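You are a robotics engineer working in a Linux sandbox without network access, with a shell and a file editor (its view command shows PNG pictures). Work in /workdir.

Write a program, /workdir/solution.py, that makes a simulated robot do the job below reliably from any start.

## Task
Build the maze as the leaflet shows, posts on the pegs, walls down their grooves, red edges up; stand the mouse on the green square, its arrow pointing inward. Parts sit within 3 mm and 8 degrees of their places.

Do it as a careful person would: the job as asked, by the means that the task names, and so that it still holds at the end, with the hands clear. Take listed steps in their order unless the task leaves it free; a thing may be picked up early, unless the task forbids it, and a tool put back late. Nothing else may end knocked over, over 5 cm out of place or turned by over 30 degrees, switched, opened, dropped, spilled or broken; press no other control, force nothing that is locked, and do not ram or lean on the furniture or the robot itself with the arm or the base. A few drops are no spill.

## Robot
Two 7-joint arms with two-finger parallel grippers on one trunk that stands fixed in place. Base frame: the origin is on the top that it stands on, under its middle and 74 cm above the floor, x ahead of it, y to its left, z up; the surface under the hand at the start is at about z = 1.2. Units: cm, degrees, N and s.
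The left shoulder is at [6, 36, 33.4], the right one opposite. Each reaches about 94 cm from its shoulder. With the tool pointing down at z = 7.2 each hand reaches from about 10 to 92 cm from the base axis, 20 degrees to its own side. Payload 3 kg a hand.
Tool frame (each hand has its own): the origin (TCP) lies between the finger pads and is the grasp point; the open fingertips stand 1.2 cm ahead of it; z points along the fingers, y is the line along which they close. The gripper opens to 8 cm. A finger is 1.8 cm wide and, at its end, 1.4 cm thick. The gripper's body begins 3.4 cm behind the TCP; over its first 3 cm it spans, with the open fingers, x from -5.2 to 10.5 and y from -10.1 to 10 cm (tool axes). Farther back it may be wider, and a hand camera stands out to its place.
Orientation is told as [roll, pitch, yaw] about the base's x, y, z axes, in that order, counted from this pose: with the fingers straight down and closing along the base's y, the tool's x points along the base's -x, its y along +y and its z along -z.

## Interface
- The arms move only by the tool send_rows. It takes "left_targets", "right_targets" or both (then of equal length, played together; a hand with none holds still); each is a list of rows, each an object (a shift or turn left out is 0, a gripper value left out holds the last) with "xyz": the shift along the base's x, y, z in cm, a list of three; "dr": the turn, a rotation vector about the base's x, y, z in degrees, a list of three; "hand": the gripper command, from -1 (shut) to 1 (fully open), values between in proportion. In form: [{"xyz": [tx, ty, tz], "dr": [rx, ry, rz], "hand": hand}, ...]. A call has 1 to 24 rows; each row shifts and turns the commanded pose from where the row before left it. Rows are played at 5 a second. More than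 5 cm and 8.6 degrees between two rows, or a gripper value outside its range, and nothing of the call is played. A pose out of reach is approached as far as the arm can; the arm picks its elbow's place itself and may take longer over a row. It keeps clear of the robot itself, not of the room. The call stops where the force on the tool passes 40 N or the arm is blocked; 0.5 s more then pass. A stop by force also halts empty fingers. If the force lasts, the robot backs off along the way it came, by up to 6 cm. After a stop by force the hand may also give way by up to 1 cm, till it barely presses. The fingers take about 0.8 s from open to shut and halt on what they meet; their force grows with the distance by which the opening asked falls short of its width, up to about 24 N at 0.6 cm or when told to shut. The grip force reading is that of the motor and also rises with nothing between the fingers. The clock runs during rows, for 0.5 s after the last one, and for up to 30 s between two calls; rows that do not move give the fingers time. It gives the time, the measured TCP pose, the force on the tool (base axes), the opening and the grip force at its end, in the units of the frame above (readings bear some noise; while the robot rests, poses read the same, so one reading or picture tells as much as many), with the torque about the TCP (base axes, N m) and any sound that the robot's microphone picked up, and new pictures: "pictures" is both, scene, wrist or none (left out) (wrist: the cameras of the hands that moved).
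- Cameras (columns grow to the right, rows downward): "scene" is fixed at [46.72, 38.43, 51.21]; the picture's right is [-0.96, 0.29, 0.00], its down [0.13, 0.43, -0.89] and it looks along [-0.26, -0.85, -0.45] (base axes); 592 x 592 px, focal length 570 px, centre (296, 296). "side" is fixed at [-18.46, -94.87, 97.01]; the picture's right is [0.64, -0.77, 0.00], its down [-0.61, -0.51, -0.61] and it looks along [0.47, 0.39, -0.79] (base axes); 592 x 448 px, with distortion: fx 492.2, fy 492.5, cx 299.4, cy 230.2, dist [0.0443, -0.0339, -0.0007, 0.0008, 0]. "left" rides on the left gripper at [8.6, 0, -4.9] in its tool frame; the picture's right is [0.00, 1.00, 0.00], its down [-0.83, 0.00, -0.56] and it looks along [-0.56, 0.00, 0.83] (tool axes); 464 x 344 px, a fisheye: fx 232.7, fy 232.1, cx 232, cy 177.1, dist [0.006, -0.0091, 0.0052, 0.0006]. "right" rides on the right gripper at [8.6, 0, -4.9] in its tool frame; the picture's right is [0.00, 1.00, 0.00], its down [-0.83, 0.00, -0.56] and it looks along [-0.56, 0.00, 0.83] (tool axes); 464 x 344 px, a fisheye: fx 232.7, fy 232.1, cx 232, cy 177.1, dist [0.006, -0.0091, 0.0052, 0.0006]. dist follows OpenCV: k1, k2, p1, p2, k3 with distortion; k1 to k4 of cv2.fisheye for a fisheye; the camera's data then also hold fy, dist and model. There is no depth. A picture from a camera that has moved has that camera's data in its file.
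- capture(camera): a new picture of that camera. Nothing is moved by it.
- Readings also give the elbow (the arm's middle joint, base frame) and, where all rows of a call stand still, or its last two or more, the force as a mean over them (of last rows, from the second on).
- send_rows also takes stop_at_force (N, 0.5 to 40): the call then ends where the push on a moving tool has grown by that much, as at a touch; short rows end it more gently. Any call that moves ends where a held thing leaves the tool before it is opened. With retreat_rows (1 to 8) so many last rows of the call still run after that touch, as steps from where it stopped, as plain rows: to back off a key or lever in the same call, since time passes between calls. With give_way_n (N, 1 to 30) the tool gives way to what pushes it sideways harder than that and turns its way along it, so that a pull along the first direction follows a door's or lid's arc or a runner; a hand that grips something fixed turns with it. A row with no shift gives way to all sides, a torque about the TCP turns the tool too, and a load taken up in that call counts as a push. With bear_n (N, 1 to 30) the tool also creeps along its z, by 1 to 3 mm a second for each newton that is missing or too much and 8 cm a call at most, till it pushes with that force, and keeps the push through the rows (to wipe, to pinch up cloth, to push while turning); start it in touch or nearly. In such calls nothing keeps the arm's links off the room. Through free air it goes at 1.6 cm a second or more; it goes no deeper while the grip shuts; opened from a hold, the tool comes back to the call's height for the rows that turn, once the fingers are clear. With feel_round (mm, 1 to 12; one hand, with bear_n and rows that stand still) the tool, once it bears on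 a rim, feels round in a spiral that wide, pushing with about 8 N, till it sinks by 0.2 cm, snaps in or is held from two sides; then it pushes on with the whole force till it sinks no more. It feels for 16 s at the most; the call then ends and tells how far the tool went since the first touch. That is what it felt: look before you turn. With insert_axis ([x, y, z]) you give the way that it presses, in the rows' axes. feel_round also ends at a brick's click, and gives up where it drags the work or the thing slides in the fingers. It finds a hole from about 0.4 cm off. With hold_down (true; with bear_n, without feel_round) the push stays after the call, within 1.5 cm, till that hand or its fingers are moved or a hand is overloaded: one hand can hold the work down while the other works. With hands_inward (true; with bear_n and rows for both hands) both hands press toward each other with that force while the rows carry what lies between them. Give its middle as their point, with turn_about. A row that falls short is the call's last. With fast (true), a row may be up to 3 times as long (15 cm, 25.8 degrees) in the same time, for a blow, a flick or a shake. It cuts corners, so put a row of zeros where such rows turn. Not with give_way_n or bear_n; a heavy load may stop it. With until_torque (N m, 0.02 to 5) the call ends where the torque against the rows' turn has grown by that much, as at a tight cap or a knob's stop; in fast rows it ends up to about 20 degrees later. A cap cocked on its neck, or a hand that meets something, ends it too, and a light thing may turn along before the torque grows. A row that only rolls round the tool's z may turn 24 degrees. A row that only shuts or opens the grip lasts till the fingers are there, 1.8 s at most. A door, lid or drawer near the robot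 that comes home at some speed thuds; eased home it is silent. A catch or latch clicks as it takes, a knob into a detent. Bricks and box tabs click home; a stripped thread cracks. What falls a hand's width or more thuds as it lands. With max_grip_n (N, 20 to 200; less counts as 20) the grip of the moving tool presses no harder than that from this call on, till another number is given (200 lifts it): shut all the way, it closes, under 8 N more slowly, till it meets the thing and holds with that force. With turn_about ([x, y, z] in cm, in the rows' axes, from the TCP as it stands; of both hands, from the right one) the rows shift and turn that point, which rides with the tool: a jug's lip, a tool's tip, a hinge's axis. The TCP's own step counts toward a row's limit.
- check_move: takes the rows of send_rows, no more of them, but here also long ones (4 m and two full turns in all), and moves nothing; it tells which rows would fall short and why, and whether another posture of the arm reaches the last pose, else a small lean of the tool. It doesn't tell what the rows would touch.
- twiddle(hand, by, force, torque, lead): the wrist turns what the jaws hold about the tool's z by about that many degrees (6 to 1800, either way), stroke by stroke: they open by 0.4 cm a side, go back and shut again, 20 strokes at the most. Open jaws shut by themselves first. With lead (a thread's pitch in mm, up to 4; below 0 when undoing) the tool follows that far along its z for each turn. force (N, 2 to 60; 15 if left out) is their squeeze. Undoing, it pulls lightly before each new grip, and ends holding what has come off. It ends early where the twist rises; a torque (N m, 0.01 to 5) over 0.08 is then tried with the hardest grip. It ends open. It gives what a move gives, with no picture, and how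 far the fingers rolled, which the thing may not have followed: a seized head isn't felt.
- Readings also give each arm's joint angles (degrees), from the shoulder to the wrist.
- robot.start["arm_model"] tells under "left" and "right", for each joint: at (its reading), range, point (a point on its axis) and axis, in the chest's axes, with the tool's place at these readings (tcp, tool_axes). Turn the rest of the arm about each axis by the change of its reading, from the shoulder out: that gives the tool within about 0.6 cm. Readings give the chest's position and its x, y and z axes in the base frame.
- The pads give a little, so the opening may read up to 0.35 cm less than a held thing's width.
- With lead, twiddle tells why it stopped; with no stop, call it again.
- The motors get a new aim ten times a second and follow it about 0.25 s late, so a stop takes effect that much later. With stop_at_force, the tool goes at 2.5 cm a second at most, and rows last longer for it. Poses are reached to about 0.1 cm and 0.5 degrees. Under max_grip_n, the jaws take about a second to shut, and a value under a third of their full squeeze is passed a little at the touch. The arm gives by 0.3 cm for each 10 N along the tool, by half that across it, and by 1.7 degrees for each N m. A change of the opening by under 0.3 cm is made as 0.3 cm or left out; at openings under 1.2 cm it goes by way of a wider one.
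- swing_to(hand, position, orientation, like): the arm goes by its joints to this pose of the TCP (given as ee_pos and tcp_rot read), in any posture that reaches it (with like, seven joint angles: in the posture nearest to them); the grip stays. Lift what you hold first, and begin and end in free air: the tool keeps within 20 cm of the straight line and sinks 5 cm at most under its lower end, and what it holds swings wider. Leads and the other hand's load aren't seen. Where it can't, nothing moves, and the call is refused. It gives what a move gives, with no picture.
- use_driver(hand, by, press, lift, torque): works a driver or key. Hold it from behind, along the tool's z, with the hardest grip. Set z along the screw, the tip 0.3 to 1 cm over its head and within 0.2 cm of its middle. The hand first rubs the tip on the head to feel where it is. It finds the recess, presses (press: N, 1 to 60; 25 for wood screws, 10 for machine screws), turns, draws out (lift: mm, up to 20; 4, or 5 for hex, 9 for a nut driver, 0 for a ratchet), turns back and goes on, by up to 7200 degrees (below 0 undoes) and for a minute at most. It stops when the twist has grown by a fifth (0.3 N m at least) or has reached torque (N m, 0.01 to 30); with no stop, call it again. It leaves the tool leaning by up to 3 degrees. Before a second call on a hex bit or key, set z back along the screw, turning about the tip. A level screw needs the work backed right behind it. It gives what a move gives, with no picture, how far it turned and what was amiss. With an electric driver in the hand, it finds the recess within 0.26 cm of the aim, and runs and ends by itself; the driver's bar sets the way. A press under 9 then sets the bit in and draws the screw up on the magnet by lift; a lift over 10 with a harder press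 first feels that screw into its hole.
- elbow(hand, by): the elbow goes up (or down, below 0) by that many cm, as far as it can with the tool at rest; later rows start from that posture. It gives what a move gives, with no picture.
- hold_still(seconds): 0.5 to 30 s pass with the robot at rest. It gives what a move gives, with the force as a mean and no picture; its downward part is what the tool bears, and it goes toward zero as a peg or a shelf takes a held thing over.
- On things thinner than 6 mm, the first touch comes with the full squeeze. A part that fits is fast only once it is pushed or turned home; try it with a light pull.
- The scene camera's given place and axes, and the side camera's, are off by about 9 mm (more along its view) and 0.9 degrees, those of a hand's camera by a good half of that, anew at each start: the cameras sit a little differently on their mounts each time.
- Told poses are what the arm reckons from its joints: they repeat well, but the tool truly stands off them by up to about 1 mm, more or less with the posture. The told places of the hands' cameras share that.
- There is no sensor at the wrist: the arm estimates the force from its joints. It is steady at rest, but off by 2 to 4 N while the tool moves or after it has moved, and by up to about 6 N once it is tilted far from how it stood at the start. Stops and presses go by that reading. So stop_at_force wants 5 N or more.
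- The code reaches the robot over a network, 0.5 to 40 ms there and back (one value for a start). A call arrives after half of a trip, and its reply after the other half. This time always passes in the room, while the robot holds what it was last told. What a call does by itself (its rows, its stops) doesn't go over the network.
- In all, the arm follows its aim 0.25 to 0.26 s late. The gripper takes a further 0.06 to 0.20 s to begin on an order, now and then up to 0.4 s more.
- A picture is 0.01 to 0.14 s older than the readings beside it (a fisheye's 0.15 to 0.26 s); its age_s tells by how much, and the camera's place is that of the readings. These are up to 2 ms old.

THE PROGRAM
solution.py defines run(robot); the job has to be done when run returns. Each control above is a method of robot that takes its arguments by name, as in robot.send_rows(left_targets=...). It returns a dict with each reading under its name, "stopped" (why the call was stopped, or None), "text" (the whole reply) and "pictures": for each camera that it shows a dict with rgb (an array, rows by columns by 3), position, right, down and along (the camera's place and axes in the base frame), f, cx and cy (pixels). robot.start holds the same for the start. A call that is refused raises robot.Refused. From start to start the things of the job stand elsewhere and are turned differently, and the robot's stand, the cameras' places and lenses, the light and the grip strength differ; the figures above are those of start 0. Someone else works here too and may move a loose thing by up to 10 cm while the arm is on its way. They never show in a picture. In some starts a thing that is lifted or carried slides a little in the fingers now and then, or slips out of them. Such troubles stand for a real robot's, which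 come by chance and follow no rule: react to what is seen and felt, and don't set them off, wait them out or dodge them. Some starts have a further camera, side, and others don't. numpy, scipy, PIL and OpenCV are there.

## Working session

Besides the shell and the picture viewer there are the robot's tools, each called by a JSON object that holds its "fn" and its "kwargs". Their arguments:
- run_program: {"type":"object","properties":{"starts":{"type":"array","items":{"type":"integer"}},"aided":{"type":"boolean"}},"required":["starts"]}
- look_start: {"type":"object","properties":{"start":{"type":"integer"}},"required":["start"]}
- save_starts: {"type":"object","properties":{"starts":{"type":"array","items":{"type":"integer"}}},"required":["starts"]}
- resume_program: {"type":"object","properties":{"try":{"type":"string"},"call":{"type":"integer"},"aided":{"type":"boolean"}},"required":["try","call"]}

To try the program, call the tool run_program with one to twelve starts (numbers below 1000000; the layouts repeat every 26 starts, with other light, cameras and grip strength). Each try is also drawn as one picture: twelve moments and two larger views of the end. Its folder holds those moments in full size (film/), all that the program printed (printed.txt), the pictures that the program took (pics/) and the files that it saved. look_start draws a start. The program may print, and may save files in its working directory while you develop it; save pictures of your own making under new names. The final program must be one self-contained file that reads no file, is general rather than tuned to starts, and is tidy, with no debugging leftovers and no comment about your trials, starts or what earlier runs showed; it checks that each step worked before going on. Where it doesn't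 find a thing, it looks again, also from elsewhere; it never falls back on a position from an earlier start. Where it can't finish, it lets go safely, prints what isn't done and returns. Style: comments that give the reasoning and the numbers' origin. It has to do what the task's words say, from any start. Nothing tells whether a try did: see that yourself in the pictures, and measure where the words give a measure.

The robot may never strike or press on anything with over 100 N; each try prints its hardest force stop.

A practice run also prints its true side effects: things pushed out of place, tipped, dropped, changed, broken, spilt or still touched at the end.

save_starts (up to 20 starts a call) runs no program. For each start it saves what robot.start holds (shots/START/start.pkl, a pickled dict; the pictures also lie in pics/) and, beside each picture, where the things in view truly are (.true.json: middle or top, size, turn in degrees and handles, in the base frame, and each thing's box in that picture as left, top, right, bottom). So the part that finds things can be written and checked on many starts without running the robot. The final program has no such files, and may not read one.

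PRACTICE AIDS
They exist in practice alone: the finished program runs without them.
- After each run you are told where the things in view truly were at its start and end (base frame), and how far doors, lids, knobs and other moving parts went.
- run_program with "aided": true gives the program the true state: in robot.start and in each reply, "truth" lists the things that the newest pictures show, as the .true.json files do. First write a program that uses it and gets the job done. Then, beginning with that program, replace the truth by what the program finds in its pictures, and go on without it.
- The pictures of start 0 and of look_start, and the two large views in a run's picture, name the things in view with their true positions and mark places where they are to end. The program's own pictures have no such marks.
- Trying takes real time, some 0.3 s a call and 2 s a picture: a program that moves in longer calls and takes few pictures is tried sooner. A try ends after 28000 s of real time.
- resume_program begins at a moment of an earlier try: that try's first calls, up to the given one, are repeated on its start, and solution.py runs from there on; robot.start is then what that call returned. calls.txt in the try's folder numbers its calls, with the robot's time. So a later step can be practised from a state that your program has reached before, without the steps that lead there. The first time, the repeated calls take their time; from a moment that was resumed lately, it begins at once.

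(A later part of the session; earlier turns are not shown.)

{"fn": "run_program", "kwargs": {"starts": [500017,500016]}}

```text
start 500017: the program ran to its end; ended at 1501 s after 767 calls; force stops 10, the hardest at 50 N; side effects: mz wall2 is still touched; picture: runs/049_start500017/film.png
truly, at the start (base frame, cm): maze post middle [39.4, -32.2, 1.8], turned 148.0 degrees; maze post middle [34.0, 32.2, 1.8], turned 27.0 degrees; maze post middle [16.9, -30.7, 1.8], turned -3.0 degrees; maze post middle [48.6, 37.2, 1.8], turned 15.0 degrees; maze post middle [39.7, -37.8, 1.8], turned 51.0 degrees; maze post middle [29.6, 35.5, 1.8], turned -137.0 degrees; maze wall middle [39.3, 33.9, 1.8], turned 106.0 degrees; maze wall middle [52.5, -37.7, 1.8], turned 8.0 degrees; maze wall middle [16.6, 28.5, 1.8], turned 76.0 degrees; maze wall middle [12.2, -16.6, 1.8], turned -101.0 degrees; maze wall middle [47.0, 28.7, 1.8], turned -94.0 degrees; maze wall middle [31.3, -26.6, 1.8], turned -94.0 degrees; maze wall middle [11.1, 13.3, 1.8], turned 50.0 degrees; maze wall middle [45.7, -27.1, 1.8], turned 91.0 degrees; maze wall middle [57.1, 28.0, 1.8], turned -93.0 degrees; robot mouse middle [41.4, -44.1, 1.1], turned -132.0 degrees
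truly, at the end (base frame, cm): maze post middle [31.6, 1.4, 3.0], turned 89.0 degrees; maze post middle [31.6, 11.0, 3.0], turned -90.0 degrees; maze post middle [41.2, 1.4, 3.0], turned 0.0 degrees; maze post middle [41.2, -8.2, 3.0], turned -90.0 degrees; maze post middle [31.6, -8.2, 3.0], turned 90.0 degrees; maze post middle [41.2, 11.0, 3.0], turned -90.0 degrees; maze wall middle [31.6, -13.0, 3.0], turned 90.0 degrees; maze wall middle [26.8, 11.0, 3.0], turned -180.0 degrees; maze wall middle [15.4, 28.5, 1.8], turned 88.0 degrees; maze wall middle [22.0, -12.9, 3.0], turned 90.0 degrees; maze wall middle [46.1, -8.3, 3.0], turned 0.0 degrees; maze wall middle [41.2, -3.5, 3.0], turned -90.0 degrees; maze wall middle [36.5, 11.0, 3.0], turned 180.0 degrees; maze wall middle [36.4, 1.3, 3.0], turned 180.0 degrees; maze wall middle [22.0, 6.1, 3.0], turned 90.0 degrees; robot mouse middle [41.4, -44.1, 1.1], turned -132.0 degrees
Searching: a wall slipped out of the fingers.
Searching: a wall slipped out of the fingers.
Searching: a wall slipped out of the fingers.
Searching: a wall slipped out of the fingers.
Searching: a wall slipped out of the fingers.
Searching: a wall slipped out of the fingers.
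Searching: a wall slipped out of the fingers.
Searching: a wall slipped out of the fingers.
Searching: a wall slipped out of the fingers.
Trying again: the wall cannot be taken as planned.
Not finished: the wall would not go in. Still to be put in: wall at [(2, 0), (3, 0)], mouse at [(0.5, 0.5)]

start 500016: the program ran to its end; ended at 955 s after 670 calls; force stops 0; side effects: none; picture: runs/049_start500016/film.png
truly, at the start (base frame, cm): maze post middle [52.2, -78.1, 1.8], turned -73.0 degrees; maze post middle [16.6, -49.3, 1.8], turned -116.0 degrees; maze post middle [9.5, -66.7, 1.8], turned 4.0 degrees; maze post middle [46.3, -3.6, 1.8], turned -52.0 degrees; maze post middle [13.0, -71.6, 1.8], turned 107.0 degrees; maze post middle [48.9, -13.6, 1.8], turned 159.0 degrees; maze wall middle [19.2, -24.3, 1.8], turned -23.0 degrees; maze wall middle [42.4, -79.8, 1.8], turned 100.0 degrees; maze wall middle [33.0, -22.3, 1.8], turned -37.0 degrees; maze wall middle [12.9, -82.0, 1.8], turned 134.0 degrees; maze wall middle [32.6, -11.6, 1.8], turned -166.0 degrees; maze wall middle [60.8, -75.4, 1.8], turned 59.0 degrees; maze wall middle [44.4, -25.2, 1.8], turned -164.0 degrees; maze wall middle [23.3, -87.5, 1.8], turned 43.0 degrees; maze wall middle [42.7, -12.5, 1.8], turned 120.0 degrees; robot mouse middle [33.0, -82.5, 1.1], turned -28.0 degrees
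truly, at the end (base frame, cm): maze post middle [31.6, -39.0, 3.0], turned 0.0 degrees; maze post middle [41.2, -58.2, 3.0], turned -180.0 degrees; maze post middle [41.2, -48.6, 3.0], turned 90.0 degrees; maze post middle [31.6, -58.2, 3.0], turned 180.0 degrees; maze post middle [41.2, -39.0, 3.0], turned 0.0 degrees; maze post middle [31.6, -48.6, 3.0], turned 88.0 degrees; maze wall middle [22.1, -62.9, 3.0], turned -90.0 degrees; maze wall middle [36.4, -48.6, 3.0], turned -180.0 degrees; maze wall middle [22.0, -43.8, 3.0], turned -90.0 degrees; maze wall middle [46.0, -58.2, 3.0], turned 0.0 degrees; maze wall middle [31.7, -63.0, 3.0], turned 90.0 degrees; maze wall middle [22.0, -53.4, 3.0], turned 90.0 degrees; maze wall middle [36.5, -39.0, 3.0], turned -180.0 degrees; maze wall middle [41.2, -53.4, 3.0], turned -90.0 degrees; maze wall middle [26.9, -39.0, 3.0], turned 0.0 degrees; robot mouse middle [26.8, -34.2, 2.3], turned -90.0 degrees
Trying again: the wall does not show in the fingers as it should.
Trying again: the wall does not go in.
Trying again: the wall does not show in the fingers as it should.
Trying again: the mouse has shifted in the fingers.
Trying again: the mouse has shifted in the fingers.
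Searching: a mouse slipped out of the fingers.
Searching: a mouse slipped out of the fingers.
Trying again: a mouse is no longer where it was.
```

```bash
cd /workdir; grep -nE "PLAN|FAULT|LOSS|STOP.*(40|blocked)|PUT AWAY" runs/049_start500017/log.txt | tail -62 | cut -c1-215 | head -40
```

```text
155:  # PLAN ('post', (1, 1)) right post [34.1 32.1  1.8] ([0.0, 0.0, 2.8], [0.0, 1.0, 0.0], 0, 0, 0) 0.53 direct short 0.0
189:  # PLAN ('post', (3, 1)) right post [ 39.6 -37.8   1.8] ([0.0, 0.0, 2.8], [0.0, 1.0, 0.0], 0, 0, 0) 0.72 direct short 0.0
220:  # PLAN ('post', (2, 1)) right post [ 39.3 -32.2   1.8] ([0.0, 0.0, 2.8], [0.0, 1.0, 0.0], 0, 0, 0) 0.69 direct short 0.0
251:  # PLAN ('post', (1, 2)) right post [29.7 35.4  1.8] ([0.0, 0.0, 2.8], [0.0, 1.0, 0.0], -10, 0, 0) 0.99 direct short 0.0
285:  # PLAN ('post', (3, 2)) left post [48.5 37.   1.8] ([0.0, 0.0, 2.8], [0.0, 1.0, 0.0], 0, 0, 0) 0.98 direct short 0.0
320:  # PLAN ('post', (2, 2)) left post [ 16.8 -30.8   1.8] ([1.1, 0.0, 3.0], [0.0, 1.0, 0.0], 60, 0, 0) 3.35 relay
332:  # PUT AWAY left post
347:  # PLAN ('post', (2, 2)) left post [44.4 45.3  1.8] ([0.0, 0.0, 2.8], [0.0, 1.0, 0.0], 0, 0, 0) 0.4 direct short 0.0
380:  # PLAN ('wall', (2, 1), (2, 2)) left wall [ 45.6 -27.2   1.8] ([0.0, 0.0, 2.8], [0.0, 1.0, 0.0], 0, 0, 0) 0.35 direct short 0.0
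411:  # PLAN ('wall', (2, 2), (3, 2)) left wall [ 31.2 -26.6   1.8] ([0.0, 0.0, 2.8], [0.0, 1.0, 0.0], 0, 0, 0) 0.38 direct short 0.0
442:  # PLAN ('wall', (3, 2), (3, 3)) left wall [47.  28.5  1.8] ([0.0, 0.0, 2.8], [0.0, 1.0, 0.0], 0, 0, 0) 0.38 direct short 0.0
474:  # PLAN ('wall', (1, 0), (1, 1)) right wall [ 52.3 -37.8   1.8] ([0.0, 0.0, 2.8], [0.0, 1.0, 0.0], 0, 0, 0) 0.98 direct short 0.0
507:  # PLAN ('wall', (3, 1), (4, 1)) right wall [39.3 33.8  1.8] ([0.0, 0.0, 2.8], [0.0, 1.0, 0.0], 0, 0, 0) 0.65 direct short 0.0
535:  # PLAN ('wall', (1, 1), (1, 2)) right wall [11.  13.2  1.8] ([0.0, 0.0, 2.8], [0.0, 1.0, 0.0], 0, 0, 0) 0.75 direct short 0.0
565:  # PLAN ('wall', (3, 0), (4, 0)) left wall [ 12.1 -16.8   1.8] ([0.0, 0.0, 2.8], [0.0, 1.0, 0.0], -10, 0, 0) 1.56 direct short 0.0
598:  # PLAN ('wall', (1, 0), (2, 0)) left wall [57.1 27.9  1.8] ([0.0, 0.0, 2.8], [0.0, 1.0, 0.0], 12, 0, 0) 1.58 direct short 0.0
637:  # PLAN ('wall', (2, 0), (3, 0)) right wall [16.6 28.4  1.8] ([-3.0, 0.0, 2.8], [0.0, 1.0, 0.0], -22, 2, 15) 4.34 relay
649:    620.3 r rows [15.86, 25.23, 3.87] [1.7, -21.3, 91.2] F[-1.4, -1.9, -0.1] w0.93 g34.1 j[64, 39, 13, 122, -18, 0, 0] STOP stopped in row 4 (right hand): the force on the tool passed its limit at 40 N (the read
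650:    621.5 r rows [15.78, 25.11, 5.15] [1.1, -20.6, 91.3] F[0.6, -3.7, 2.5] w0.89 g34.4 j[64, 37, 13, 123, -18, 2, 0] STOP stopped in row 4 (right hand): the force on the tool passed its limit at 40 N (the readin
653:  # LOSS a wall slipped out of the fingers [15.6 28.   5.8 -0.3  1.9 91.7]
660:  # PLAN ('wall', (2, 0), (3, 0)) right wall [15.6 28.4  1.8] ([-3.9, 0.0, 2.8], [0.0, 1.0, 0.0], -22, 0, 0) 3.39 relay
669:    642.0 r rows [15.7, 24.28, 3.76] [-0.3, -20.8, 91.0] F[1.3, -1.9, -1.2] w0.93 g33.6 j[70, 37, 8, 124, -16, -1, 0] STOP stopped in row 4 (right hand): the force on the tool passed its limit at 40 N (the readi
670:    643.1 r SLIPPED [15.68, 24.12, 5.2] [-0.8, -20.3, 90.7] F[1.6, -1.2, 8.1] w0.0 g26.3 j[70, 35, 8, 125, -16, 0, 1] STOP stopped in row 4 (right hand): the force on the tool passed its limit at 40 N (the readi
672:  # LOSS a wall slipped out of the fingers [15.7 27.9  2.3 -2.1  1.  90.4]
679:  # PLAN ('wall', (2, 0), (3, 0)) left wall [15.5 28.4  1.8] ([-3.0, 0.0, 2.8], [0.0, 1.0, 0.0], -22, 0, 0) 5.92 relay
694:  # LOSS a wall slipped out of the fingers [15.6 28.2  5.6  0.1  0.1 90. ]
705:  # PLAN ('wall', (2, 0), (3, 0)) left wall [15.3 28.8  1.8] ([-3.9, 0.0, 2.8], [0.0, 1.0, 0.0], -22, 0, 0) 9.32 relay
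718:    717.6 l rows [15.47, 24.29, 3.45] [-1.0, -21.3, 90.0] F[-2.0, -0.7, -3.5] w0.94 g33.7 j[54, 27, 24, 159, 136, -23, 32] STOP stopped in row 3 (left hand): the force on the tool passed its limit at 40 N (the r
721:  # LOSS a wall slipped out of the fingers [15.5 28.1  5.2 -1.3 -0.  89.4]
731:  # PLAN ('wall', (2, 0), (3, 0)) right wall [15.3 28.7  1.8] ([-3.9, 0.0, 2.8], [0.0, 1.0, 0.0], -22, 0, 0) 6.91 relay
740:    749.4 r rows [15.3, 24.29, 3.65] [-1.3, -21.2, 89.2] F[0.4, -4.6, -0.4] w0.93 g33.2 j[75, 37, 4, 125, -12, -3, 1] STOP stopped in row 4 (right hand): the force on the tool passed its limit at 40 N (the readi
743:  # LOSS a wall slipped out of the fingers [15.4 28.2  5.6 -1.4 -0.2 88.8]
750:  # PLAN ('wall', (2, 0), (3, 0)) right wall [15.3 28.8  1.8] ('DRAG', array([ -0.7, -12. ,   0. ]), array([15.2, 25.2,  5.1,  1.2, 40. , -3.3])) 0.96 relay
766:  # PLAN ('wall', (2, 0), (3, 0)) left wall [15.4 28.4  1.8] ([4.4, 0.0, 2.9], [0.0, 1.0, 0.0], 48, 0, -12) 6.08 relay
780:  # LOSS a wall slipped out of the fingers [ 1.560e+01  2.650e+01  3.500e+00  1.000e-01  3.000e-01 -1.035e+02]
787:  # PLAN ('wall', (2, 0), (3, 0)) right wall [15.3 28.4  1.8] ([4.4, 0.0, 2.9], [0.0, 1.0, 0.0], 48, 0, -15) 7.31 relay
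801:  # LOSS a wall slipped out of the fingers [ 1.560e+01  2.640e+01  3.300e+00  1.000e-01  2.000e-01 -1.075e+02]
812:  # PLAN ('wall', (2, 0), (3, 0)) left wall [15.3 28.4  1.8] ([4.4, 0.0, 2.9], [0.0, 1.0, 0.0], 48, 0, -12) 8.43 relay
823:  # LOSS a wall slipped out of the fingers [ 1.57e+01  2.64e+01  3.30e+00 -2.00e-01  1.00e-01 -1.04e+02]
830:  # PLAN ('wall', (2, 0), (3, 0)) right wall [15.3 28.4  1.8] ([4.4, 0.0, 2.9], [0.0, 1.0, 0.0], 48, 0, -15) 10.36 relay
```

```bash
cd /workdir && sed -n '637,656p;679,694p;766,780p' runs/049_start500017/log.txt | cut -c1-330; tail -22 runs/049_start500017/log.txt | cut -c1-260
```

```text
  # PLAN ('wall', (2, 0), (3, 0)) right wall [16.6 28.4  1.8] ([-3.0, 0.0, 2.8], [0.0, 1.0, 0.0], -22, 2, 15) 4.34 relay
    603.0 r rows [47.23, -43.24, 49.66] [-0.2, 0.1, 0.1] F[0.2, -2.3, -0.3] w2.75 g0.0 j[-9, -25, 0, 120, 0, 85, -10] 
    605.4 l swing(1) [49.3, 40.67, 27.52] [3.2, 9.2, -29.6] F[0.0, -0.9, -1.4] w1.65 g0.0 j[-16, -12, 13, 140, -6, 58, -30] 
    608.3 l swing(3) [20.4, 75.34, 49.69] [0.1, 0.2, 25.0] F[0.3, -0.5, -0.3] w1.65 g0.0 j[-67, -25, -2, 120, -1, 85, -44] 
    610.7 r swing(3) [54.91, -4.48, 29.74] [-7.0, -8.1, 45.5] F[0.7, -3.3, 0.2] w2.75 g0.1 j[21, 4, 13, 122, -9, 45, -6] 
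    613.2 r swing(0) [16.09, 25.47, 9.34] [2.5, -22.0, 90.4] F[0.8, -4.9, 2.0] w2.75 g0.1 j[58, 32, 19, 125, -16, 5, -2] 
  # view v074 cpu 65
  #   seen wall [16.5  28.36 -0.  ] 76.3 0.97
  # again [ 0.  0. -0. -0.  0. -0.] 0.94
    615.3 r rows [15.73, 25.45, 5.99] [2.6, -21.9, 90.8] F[0.7, -4.1, 1.3] w2.75 g0.0 j[61, 36, 16, 123, -17, 2, -1] 
    618.0 r rows [15.89, 25.44, 2.77] [2.5, -21.9, 90.3] F[-0.9, -3.2, 2.7] w2.75 g0.1 j[64, 41, 13, 121, -18, -2, 0] 
    619.1 r rows [15.88, 25.44, 2.79] [2.2, -22.0, 90.8] F[-0.5, -2.6, 2.3] w0.96 g33.8 j[64, 41, 13, 121, -18, -2, -1] 
    620.3 r rows [15.86, 25.23, 3.87] [1.7, -21.3, 91.2] F[-1.4, -1.9, -0.1] w0.93 g34.1 j[64, 39, 13, 122, -18, 0, 0] STOP stopped in row 4 (right hand): the force on the tool passed its limit at 40 N (the readings are from after the stop); the commanded pose is now the measured one
    621.5 r rows [15.78, 25.11, 5.15] [1.1, -20.6, 91.3] F[0.6, -3.7, 2.5] w0.89 g34.4 j[64, 37, 13, 123, -18, 2, 0] STOP stopped in row 4 (right hand): the force on the tool passed its limit at 40 N (the readings are from after the stop); the commanded pose is now the measured one
    622.5 r SLIPPED [15.72, 25.08, 8.7] [1.1, -20.7, 91.3] F[0.2, -2.2, 0.0] w0.0 g27.0 j[62, 32, 16, 125, -17, 5, -1] STOP stopped in row 3 (right hand): the held thing left the tool; the commanded pose is now the measured one
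    623.3 r rows [15.74, 25.07, 8.72] [1.1, -20.6, 91.3] F[0.2, -2.1, 0.0] w0.0 g26.6 j[61, 32, 17, 125, -17, 5, -1] 
  # LOSS a wall slipped out of the fingers [15.6 28.   5.8 -0.3  1.9 91.7]
    624.0 r rows [15.74, 25.03, 9.21] [1.1, -20.6, 91.3] F[-0.1, -1.8, 1.0] w0.0 g26.1 j[61, 31, 17, 125, -17, 6, -1] 
    626.5 r swing(1) [15.8, 19.42, 20.58] [-0.5, 0.2, 90.3] F[0.6, -3.1, -1.1] w0.0 g26.2 j[57, 13, 24, 123, -8, 46, -5] 
  # view v075 cpu 65
  # PLAN ('wall', (2, 0), (3, 0)) left wall [15.5 28.4  1.8] ([-3.0, 0.0, 2.8], [0.0, 1.0, 0.0], -22, 0, 0) 5.92 relay
    659.8 l rows [20.39, 75.36, 49.7] [0.2, 0.1, 25.0] F[0.3, 1.0, -1.1] w1.95 g0.0 j[-67, -25, -2, 120, -1, 85, -44] 
    661.8 r swing(0) [48.62, -6.97, 36.0] [-2.9, 0.9, 44.3] F[-0.3, -2.0, 0.5] w0.0 g26.7 j[27, -6, 8, 122, -2, 65, -8] 
    663.7 r swing(0) [47.25, -43.36, 49.64] [0.1, -0.2, 0.0] F[0.3, -1.2, 0.6] w0.0 g26.2 j[-9, -25, 0, 120, 0, 85, -10] 
    666.4 l swing(0) [60.2, 27.25, 30.96] [-42.1, -7.0, 34.7] F[0.9, 0.6, -0.7] w1.95 g0.0 j[-14, -7, 20, 138, 67, 32, -15] 
    669.5 l swing(4) [18.2, 12.05, 9.33] [-7.7, -2.7, 70.0] F[0.1, -0.2, -0.2] w1.95 g0.1 j[36, 11, 46, 156, 131, -22, 18] 
    670.5 l swing(0) [15.63, 25.36, 9.29] [-0.3, -21.8, 90.7] F[-1.1, -1.2, -0.1] w1.95 g0.1 j[36, 15, 36, 161, 149, -31, 13] 
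  # view v078 cpu 81
  #   seen wall [15.56 28.24 -0.  ] 90.5 0.82
  # again [-0.  0. -0. -0.  0.  0.] 0.82
    672.7 l rows [15.54, 25.25, 6.04] [0.0, -22.2, 90.5] F[-0.6, 0.0, 0.0] w1.95 g0.0 j[43, 23, 31, 160, 141, -28, 24] 
    674.6 l rows [15.68, 25.26, 2.83] [0.1, -21.7, 90.5] F[-0.7, 0.1, 0.5] w1.95 g0.0 j[51, 28, 24, 160, 133, -22, 33] 
    675.6 l rows [15.64, 25.28, 2.86] [-0.4, -21.8, 90.8] F[-2.6, 1.4, -0.2] w0.96 g34.0 j[52, 28, 24, 160, 133, -22, 34] 
    676.8 l SLIPPED [15.64, 25.2, 8.33] [0.2, -21.9, 89.9] F[-0.3, -0.2, -1.9] w0.0 g26.6 j[36, 18, 36, 161, 146, -30, 16] STOP stopped in row 5 (left hand): the held thing left the tool; the commanded pose is now the measured one
    677.6 l rows [15.64, 25.21, 8.35] [0.2, -22.0, 89.9] F[0.0, -0.1, -1.7] w0.0 g26.4 j[36, 18, 36, 161, 146, -31, 16] 
  # LOSS a wall slipped out of the fingers [15.6 28.2  5.6  0.1  0.1 90. ]
  # PLAN ('wall', (2, 0), (3, 0)) left wall [15.4 28.4  1.8] ([4.4, 0.0, 2.9], [0.0, 1.0, 0.0], 48, 0, -12) 6.08 relay
    818.3 l rows [20.29, 75.36, 49.76] [0.0, -0.3, 24.7] F[-0.1, 0.5, -1.0] w2.29 g0.2 j[-67, -25, -2, 120, -1, 85, -44] 
    820.5 r swing(1) [49.53, -7.8, 33.24] [-10.5, 5.8, 42.7] F[-1.2, -2.8, -0.7] w0.0 g26.0 j[9, -2, 27, 121, -11, 67, -2] 
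    822.0 r swing(0) [47.13, -43.28, 49.74] [0.4, -0.3, 0.0] F[1.1, -1.7, -0.6] w0.0 g26.5 j[-10, -25, 0, 120, 0, 85, -10] 
    824.1 l swing(0) [41.75, 37.27, 24.68] [2.0, 28.7, -34.1] F[-0.1, 0.3, -0.2] w2.29 g0.1 j[-19, -13, 24, 143, -11, 72, -25] 
    826.3 l swing(0) [14.04, 20.3, 9.29] [-0.1, 48.0, -103.9] F[-1.2, -0.7, 0.1] w2.29 g0.0 j[27, 0, 52, 167, -21, 60, -7] 
  # view v086 cpu 214
  #   seen wall [15.43 28.46 -0.  ] 88.6 1.0
  # again [ 0.   -0.   -0.   -0.    0.    0.01] 1.0
    829.2 l rows [14.63, 22.14, 6.22] [0.1, 47.7, -103.3] F[-1.4, -0.4, 0.0] w2.29 g0.0 j[25, 9, 47, 167, -34, 57, 3] 
    831.3 l rows [15.13, 24.14, 2.89] [0.2, 48.4, -103.3] F[0.0, -0.9, 0.1] w2.29 g0.0 j[27, 20, 38, 166, -49, 55, 13] 
    832.5 l rows [15.14, 24.09, 2.85] [0.4, 48.3, -102.7] F[0.9, -2.8, -0.2] w1.08 g33.9 j[27, 20, 37, 166, -48, 55, 13] 
    833.6 l SLIPPED [14.58, 22.17, 6.35] [-0.2, 48.1, -103.6] F[0.1, 0.1, -0.3] w0.0 g26.3 j[25, 9, 47, 167, -34, 57, 3] STOP stopped in row 4 (left hand): the held thing left the tool; the commanded pose is now the measured one
    834.3 l rows [14.59, 22.16, 6.34] [-0.2, 48.2, -103.6] F[-0.1, 0.1, 0.0] w0.0 g26.9 j[25, 10, 47, 167, -34, 57, 3] 
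  # LOSS a wall slipped out of the fingers [ 1.560e+01  2.650e+01  3.500e+00  1.000e-01  3.000e-01 -1.035e+02]
    1482.9 r rows [19.93, 21.12, 20.57] [-0.4, 0.2, 120.3] F[0.5, -5.0, 0.0] w0.0 g26.6 j[20, 30, 60, 116, -33, 53, -22] 
    1484.8 r swing(0) [30.51, 23.44, 19.15] [21.2, 9.0, 41.1] F[-1.2, -2.6, 1.1] w0.0 g26.3 j[20, 36, 48, 106, -4, 49, 25] 
    1486.2 r swing(0) [15.38, 25.87, 11.95] [19.5, 38.4, 10.2] F[-0.6, -2.7, 3.3] w0.0 g26.2 j[27, 46, 50, 112, 14, 38, 52] 
  # view v113 cpu 1375
    1490.1 r rows [15.46, 25.82, 6.26] [19.1, 38.5, 10.2] F[-2.1, -3.4, 3.5] w0.0 g26.3 j[31, 53, 46, 110, 13, 34, 50] 
  # gone wall [15.4 28.4  1.8]
    1492.4 r rows [15.45, 25.8, 5.36] [19.1, 38.5, 10.2] F[-2.2, -3.8, 4.2] w0.0 g25.8 j[31, 54, 45, 109, 13, 34, 50] STOP stopped in row 9 (right hand): the force on the tool changed by as much as was asked; the commanded pose now lies on the row's line, as f
    1496.1 r rows [15.23, 22.4, 4.91] [20.3, 37.5, 15.5] F[-1.0, -3.3, 3.1] w0.0 g26.6 j[28, 52, 46, 115, 12, 34, 45] STOP stopped in row 16 (right hand): the force on the tool passed its limit at 48 N (the readings are from after the stop); the commanded pose
  # Traceback (most recent call last):
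  File "solution.py", line 2425, in run
    builder.build()
    ~~~~~~~~~~~~~^^
  File "solution.py", line 2409, in build
    self.fill(slot)
    ~~~~~~~~~^^^^^^
  File "solution.py", line 2400, in fill
    raise Failed(f'the {slot[0]} would not go in')
<run_path>.Failed: the wall would not go in

    1497.2 r rows [15.21, 22.47, 9.28] [20.3, 37.5, 14.6] F[-2.3, -2.4, 1.7] w0.0 g26.7 j[25, 46, 50, 117, 14, 36, 46] 
    1499.0 r swing(0) [50.93, -5.27, 24.36] [6.8, 11.6, 10.8] F[-0.7, -0.7, 0.4] w0.0 g26.8 j[7, 11, 26, 118, 7, 60, 18] 
    1501.5 r swing(0) [47.33, -43.19, 49.72] [0.0, 0.0, 0.0] F[-0.4, -2.2, -0.7] w0.0 g26.4 j[-9, -25, 0, 120, 0, 85, -10] 
```

View /workdir/runs/049_start500017/film.png

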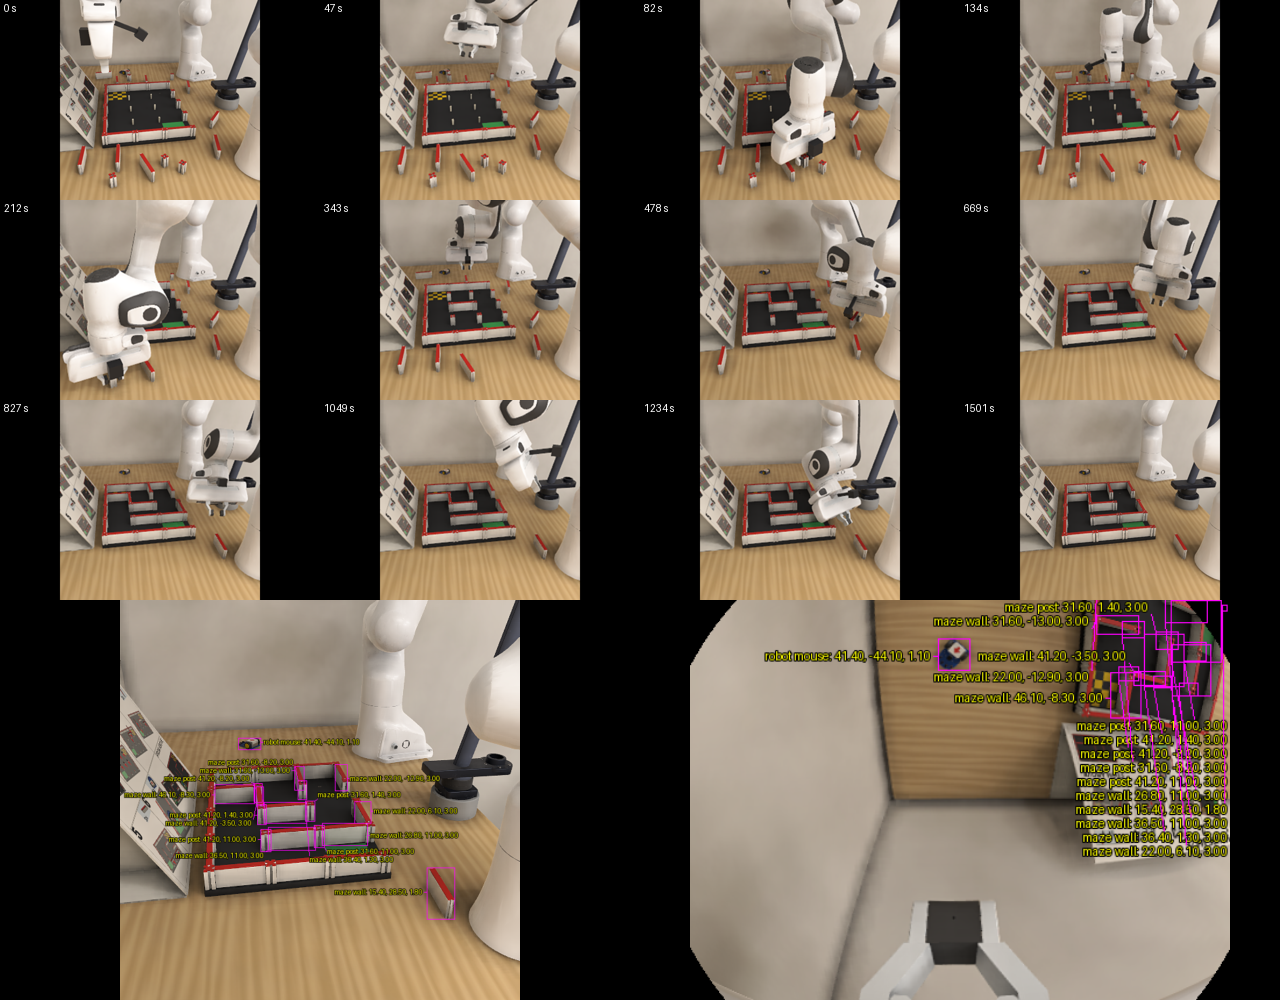

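```bash
cd /workdir && sed -n 1,135p src/50_room.py
```

```text
# ---------------------------------------------------------------------------
# What is in the way, and ways round it
# ---------------------------------------------------------------------------

# The robot's camera mast (foot, plate and leaning pole) and the back of an arm's base.
MAST = [(np.eye(4), (-3.5, -3.5, 0), (3.5, 3.5, 8.5)), (np.eye(4), (-12, -2.9, 8.5), (7.2, 2.9, 10.5)),
        (shift(z=9) @ turn('y', -10), (-2.5, -2.5, 0), (2.5, 2.5, 90))]
BASE_BACK = (-15.5, -9.5, 0), (-4, 9.5, 7)
# Upright columns as the robot reckons them (felt out with check_move): radius, bottom, top.
MAST_FOOT, BASE_FOOT, BASE_NECK = (4.3, 0, 3.5), (7.15, 4.5, 14.2), (6.0, 0, 33.4)
FOOT_ASIDE = (0.4, 0.65)  # a base's foot lies this far ahead of its axis and toward the mast
FOOT_GUARD = 9.0          # a standing part that is forced nearer to the foot's middle wedges fast under its bulge
# The board is screwed to a bench that stands in a corner of the room.
BOARD_AHEAD = 36.0                   # of the robot, give or take 2 cm
BENCH_BACK, BENCH_END = 38.0, -60.0  # from the board's middle
# Further along it stand a scrap tray, another kit and that kit's leaflet.
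NEIGHBOURS = [((-14, 57, 0), (4, 80, 5)), ((-14, 80, 0), (4, 150, 14)), ((5, 66, 0), (BENCH_BACK, 150, 27))]
# The leaflet leans back by 30 degrees; its frame lies in the middle of its lower edge.
LEAFLET_LEAN, LEAFLET_HALF, LEAFLET_LENGTH = 30.0, 21.5, 30.0
LEAFLET_FOOT = 18.0  # behind the board's middle, give or take a few cm


class Loose:
    """A part that is not built in yet, and from how far it was seen."""

    def __init__(self, kind, frame, seen_from=np.inf):
        self.kind, self.frame, self.seen_from = kind, frame, seen_from
        self.presses = 0  # how often it was pressed toward a seat
        self.escapes = 0  # how often a hand came for it in vain

    @property
    def upright(self):
        return self.frame[2, 2] > 0.998

    @property
    def standing(self):
        """Upright on the table or on the board's floor."""
        return self.upright and min(abs(self.frame[2, 3]), abs(self.frame[2, 3] - FLOOR)) < 0.05

    @property
    def middle(self):
        return middle_of(self.kind, self.frame)


class Room:
    """What is known to be where."""

    def __init__(self, arms):
        self.arms = arms
        self.feet = np.array([arm.shoulder[:2] + FOOT_ASIDE * np.sign(arm.shoulder[:2] * (1, -1)) for arm in arms])
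        self.board = None
        self.leaflet = None
        self.built = []    # slots
        self.loose = []
        self.mishaps = []  # (arm, the tool's pose at which something went wrong)

    def things(self, without=()):
        """The board and all parts as boxes, but for the given slots and loose parts."""
        if self.board is None:
            return []
        half_x, half_y = 1.5 * PITCH + 1, 2 * PITCH + 1
        boxes = [(self.board, (-half_x, -half_y, 0), (half_x, half_y, FLOOR))]
        boxes += [box_of(slot[0], self.board @ seat(slot)) for slot in RIM + self.built if slot not in without]
        boxes += [(self.board @ seat(slot), (-PEG[0], -PEG[0], 0), (PEG[0], PEG[0], PEG[1])) for slot in LEAFLET[0]]
        return boxes + [box for part in self.loose if part not in without for box in solids(part.kind, part.frame)]

    def caps(self):
        """Boxes round all that is red and not a standing loose part."""
        tops = [box_of(slot[0], self.board @ seat(slot)) for slot in RIM + self.built]
        return ([(frame, (x, y, high[2] - CAP), high) for frame, (x, y, _), high in tops]
                + [box_of(part.kind, part.frame) for part in self.loose if not part.standing])

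    def easel(self):
        """The leaflet's stand as a box; as wide as it may be while its place is not known."""
        frame, half = self.leaflet, LEAFLET_HALF
        if frame is None:
            frame, half = ((shift(x=BOARD_AHEAD + LEAFLET_FOOT - 3), 200) if self.board is None else
                           (self.board @ shift(x=LEAFLET_FOOT - 1), LEAFLET_HALF + 6))
        return frame @ turn('y', LEAFLET_LEAN), (0, -half, 0), (16, half, LEAFLET_LENGTH)

    def fixtures(self):
        """The mast, the leaflet and the arms' bases as boxes; four crossed ones make a round foot."""
        boxes, (radius, _, top) = MAST + [self.easel()], BASE_FOOT
        for arm, foot in zip(self.arms, self.feet):
            boxes += [(shift(*arm.shoulder[:2]), (-6, -6, top), (6, 6, arm.shoulder[2])),
                      (shift(*arm.shoulder[:2]), *BASE_BACK)]
            boxes += [(flat(*foot, yaw), (-radius, -3, 0), (radius, 3, top)) for yaw in range(0, 180, 45)]
        return boxes

    def blockers(self, looking=None):
        """The big things that may stand between an arm's camera and the table, as boxes."""
        boxes = self.fixtures()
        for arm in self.arms:
            middles = arm.links(arm.joints)[1][0]
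            boxes += [(pose(place=middle), (-0.8 * radius,) * 3, (0.8 * radius,) * 3)
                      for middle, radius in zip(middles, Arm.LINK_RADII)]
        if looking and looking.held:
            boxes.append(box_of(looking.held.kind, looking.tool @ looking.held.frame))
        return boxes

    def off_feet(self, points):
        """How far points stay outside the guards round the arms' bases."""
        return norm(points[..., None, :2] - self.feet).min() - FOOT_GUARD

    def on_board(self, point):
        x, y, _ = apply(inv(self.board), point)
        return abs(x) < 1.5 * PITCH + 1.3 and abs(y) < 2 * PITCH + 1.3

    def on_table(self, point):
        """Whether a place is on the bench near the board, but not on the board or under the leaflet."""
        x, y, _ = apply(inv(self.board), point)
        under_leaflet = Boxes([self.easel()]).distance(np.r_[point[:2], 1]) < 0
        near = -45 < x < BENCH_BACK and BENCH_END < y < NEIGHBOURS[0][0][1]
        return near and not self.on_board(point) and not under_leaflet

    def floor(self, point):
        return FLOOR * self.on_board(point)

    def parked(self, arm):
        """A high posture, turned to the arm's own side as far as the room's wall lets it."""
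        options = np.array([[q1, -25, 0, 120, 0, 85, np.clip(q1, -45, 0)] for q1 in range(-70, 1, 10)], float)
        end = -50 if self.board is None else self.board[1, 3] + BENCH_END
        return options[np.argmax(arm.links(options)[0][:, 1, 3] > end + 15)]


class Space:
    """The free space of one arm, with the other in a given posture.

    Gaps are what is left beyond a margin. The robot stops by itself 2 cm short of its own
    body, and keeps a wrist's two balls yet farther from the other arm (felt out with check_move);
    the room's walls and the leaflet are known to about half of 1 cm."""
    OWN_MARGIN, WRIST_MARGINS, ROOM_MARGIN = 2.0, (5.5, 2.3), 1.0
    # On a straight move the arm picks its elbow's place itself, up to 3 cm off the planned one.
```

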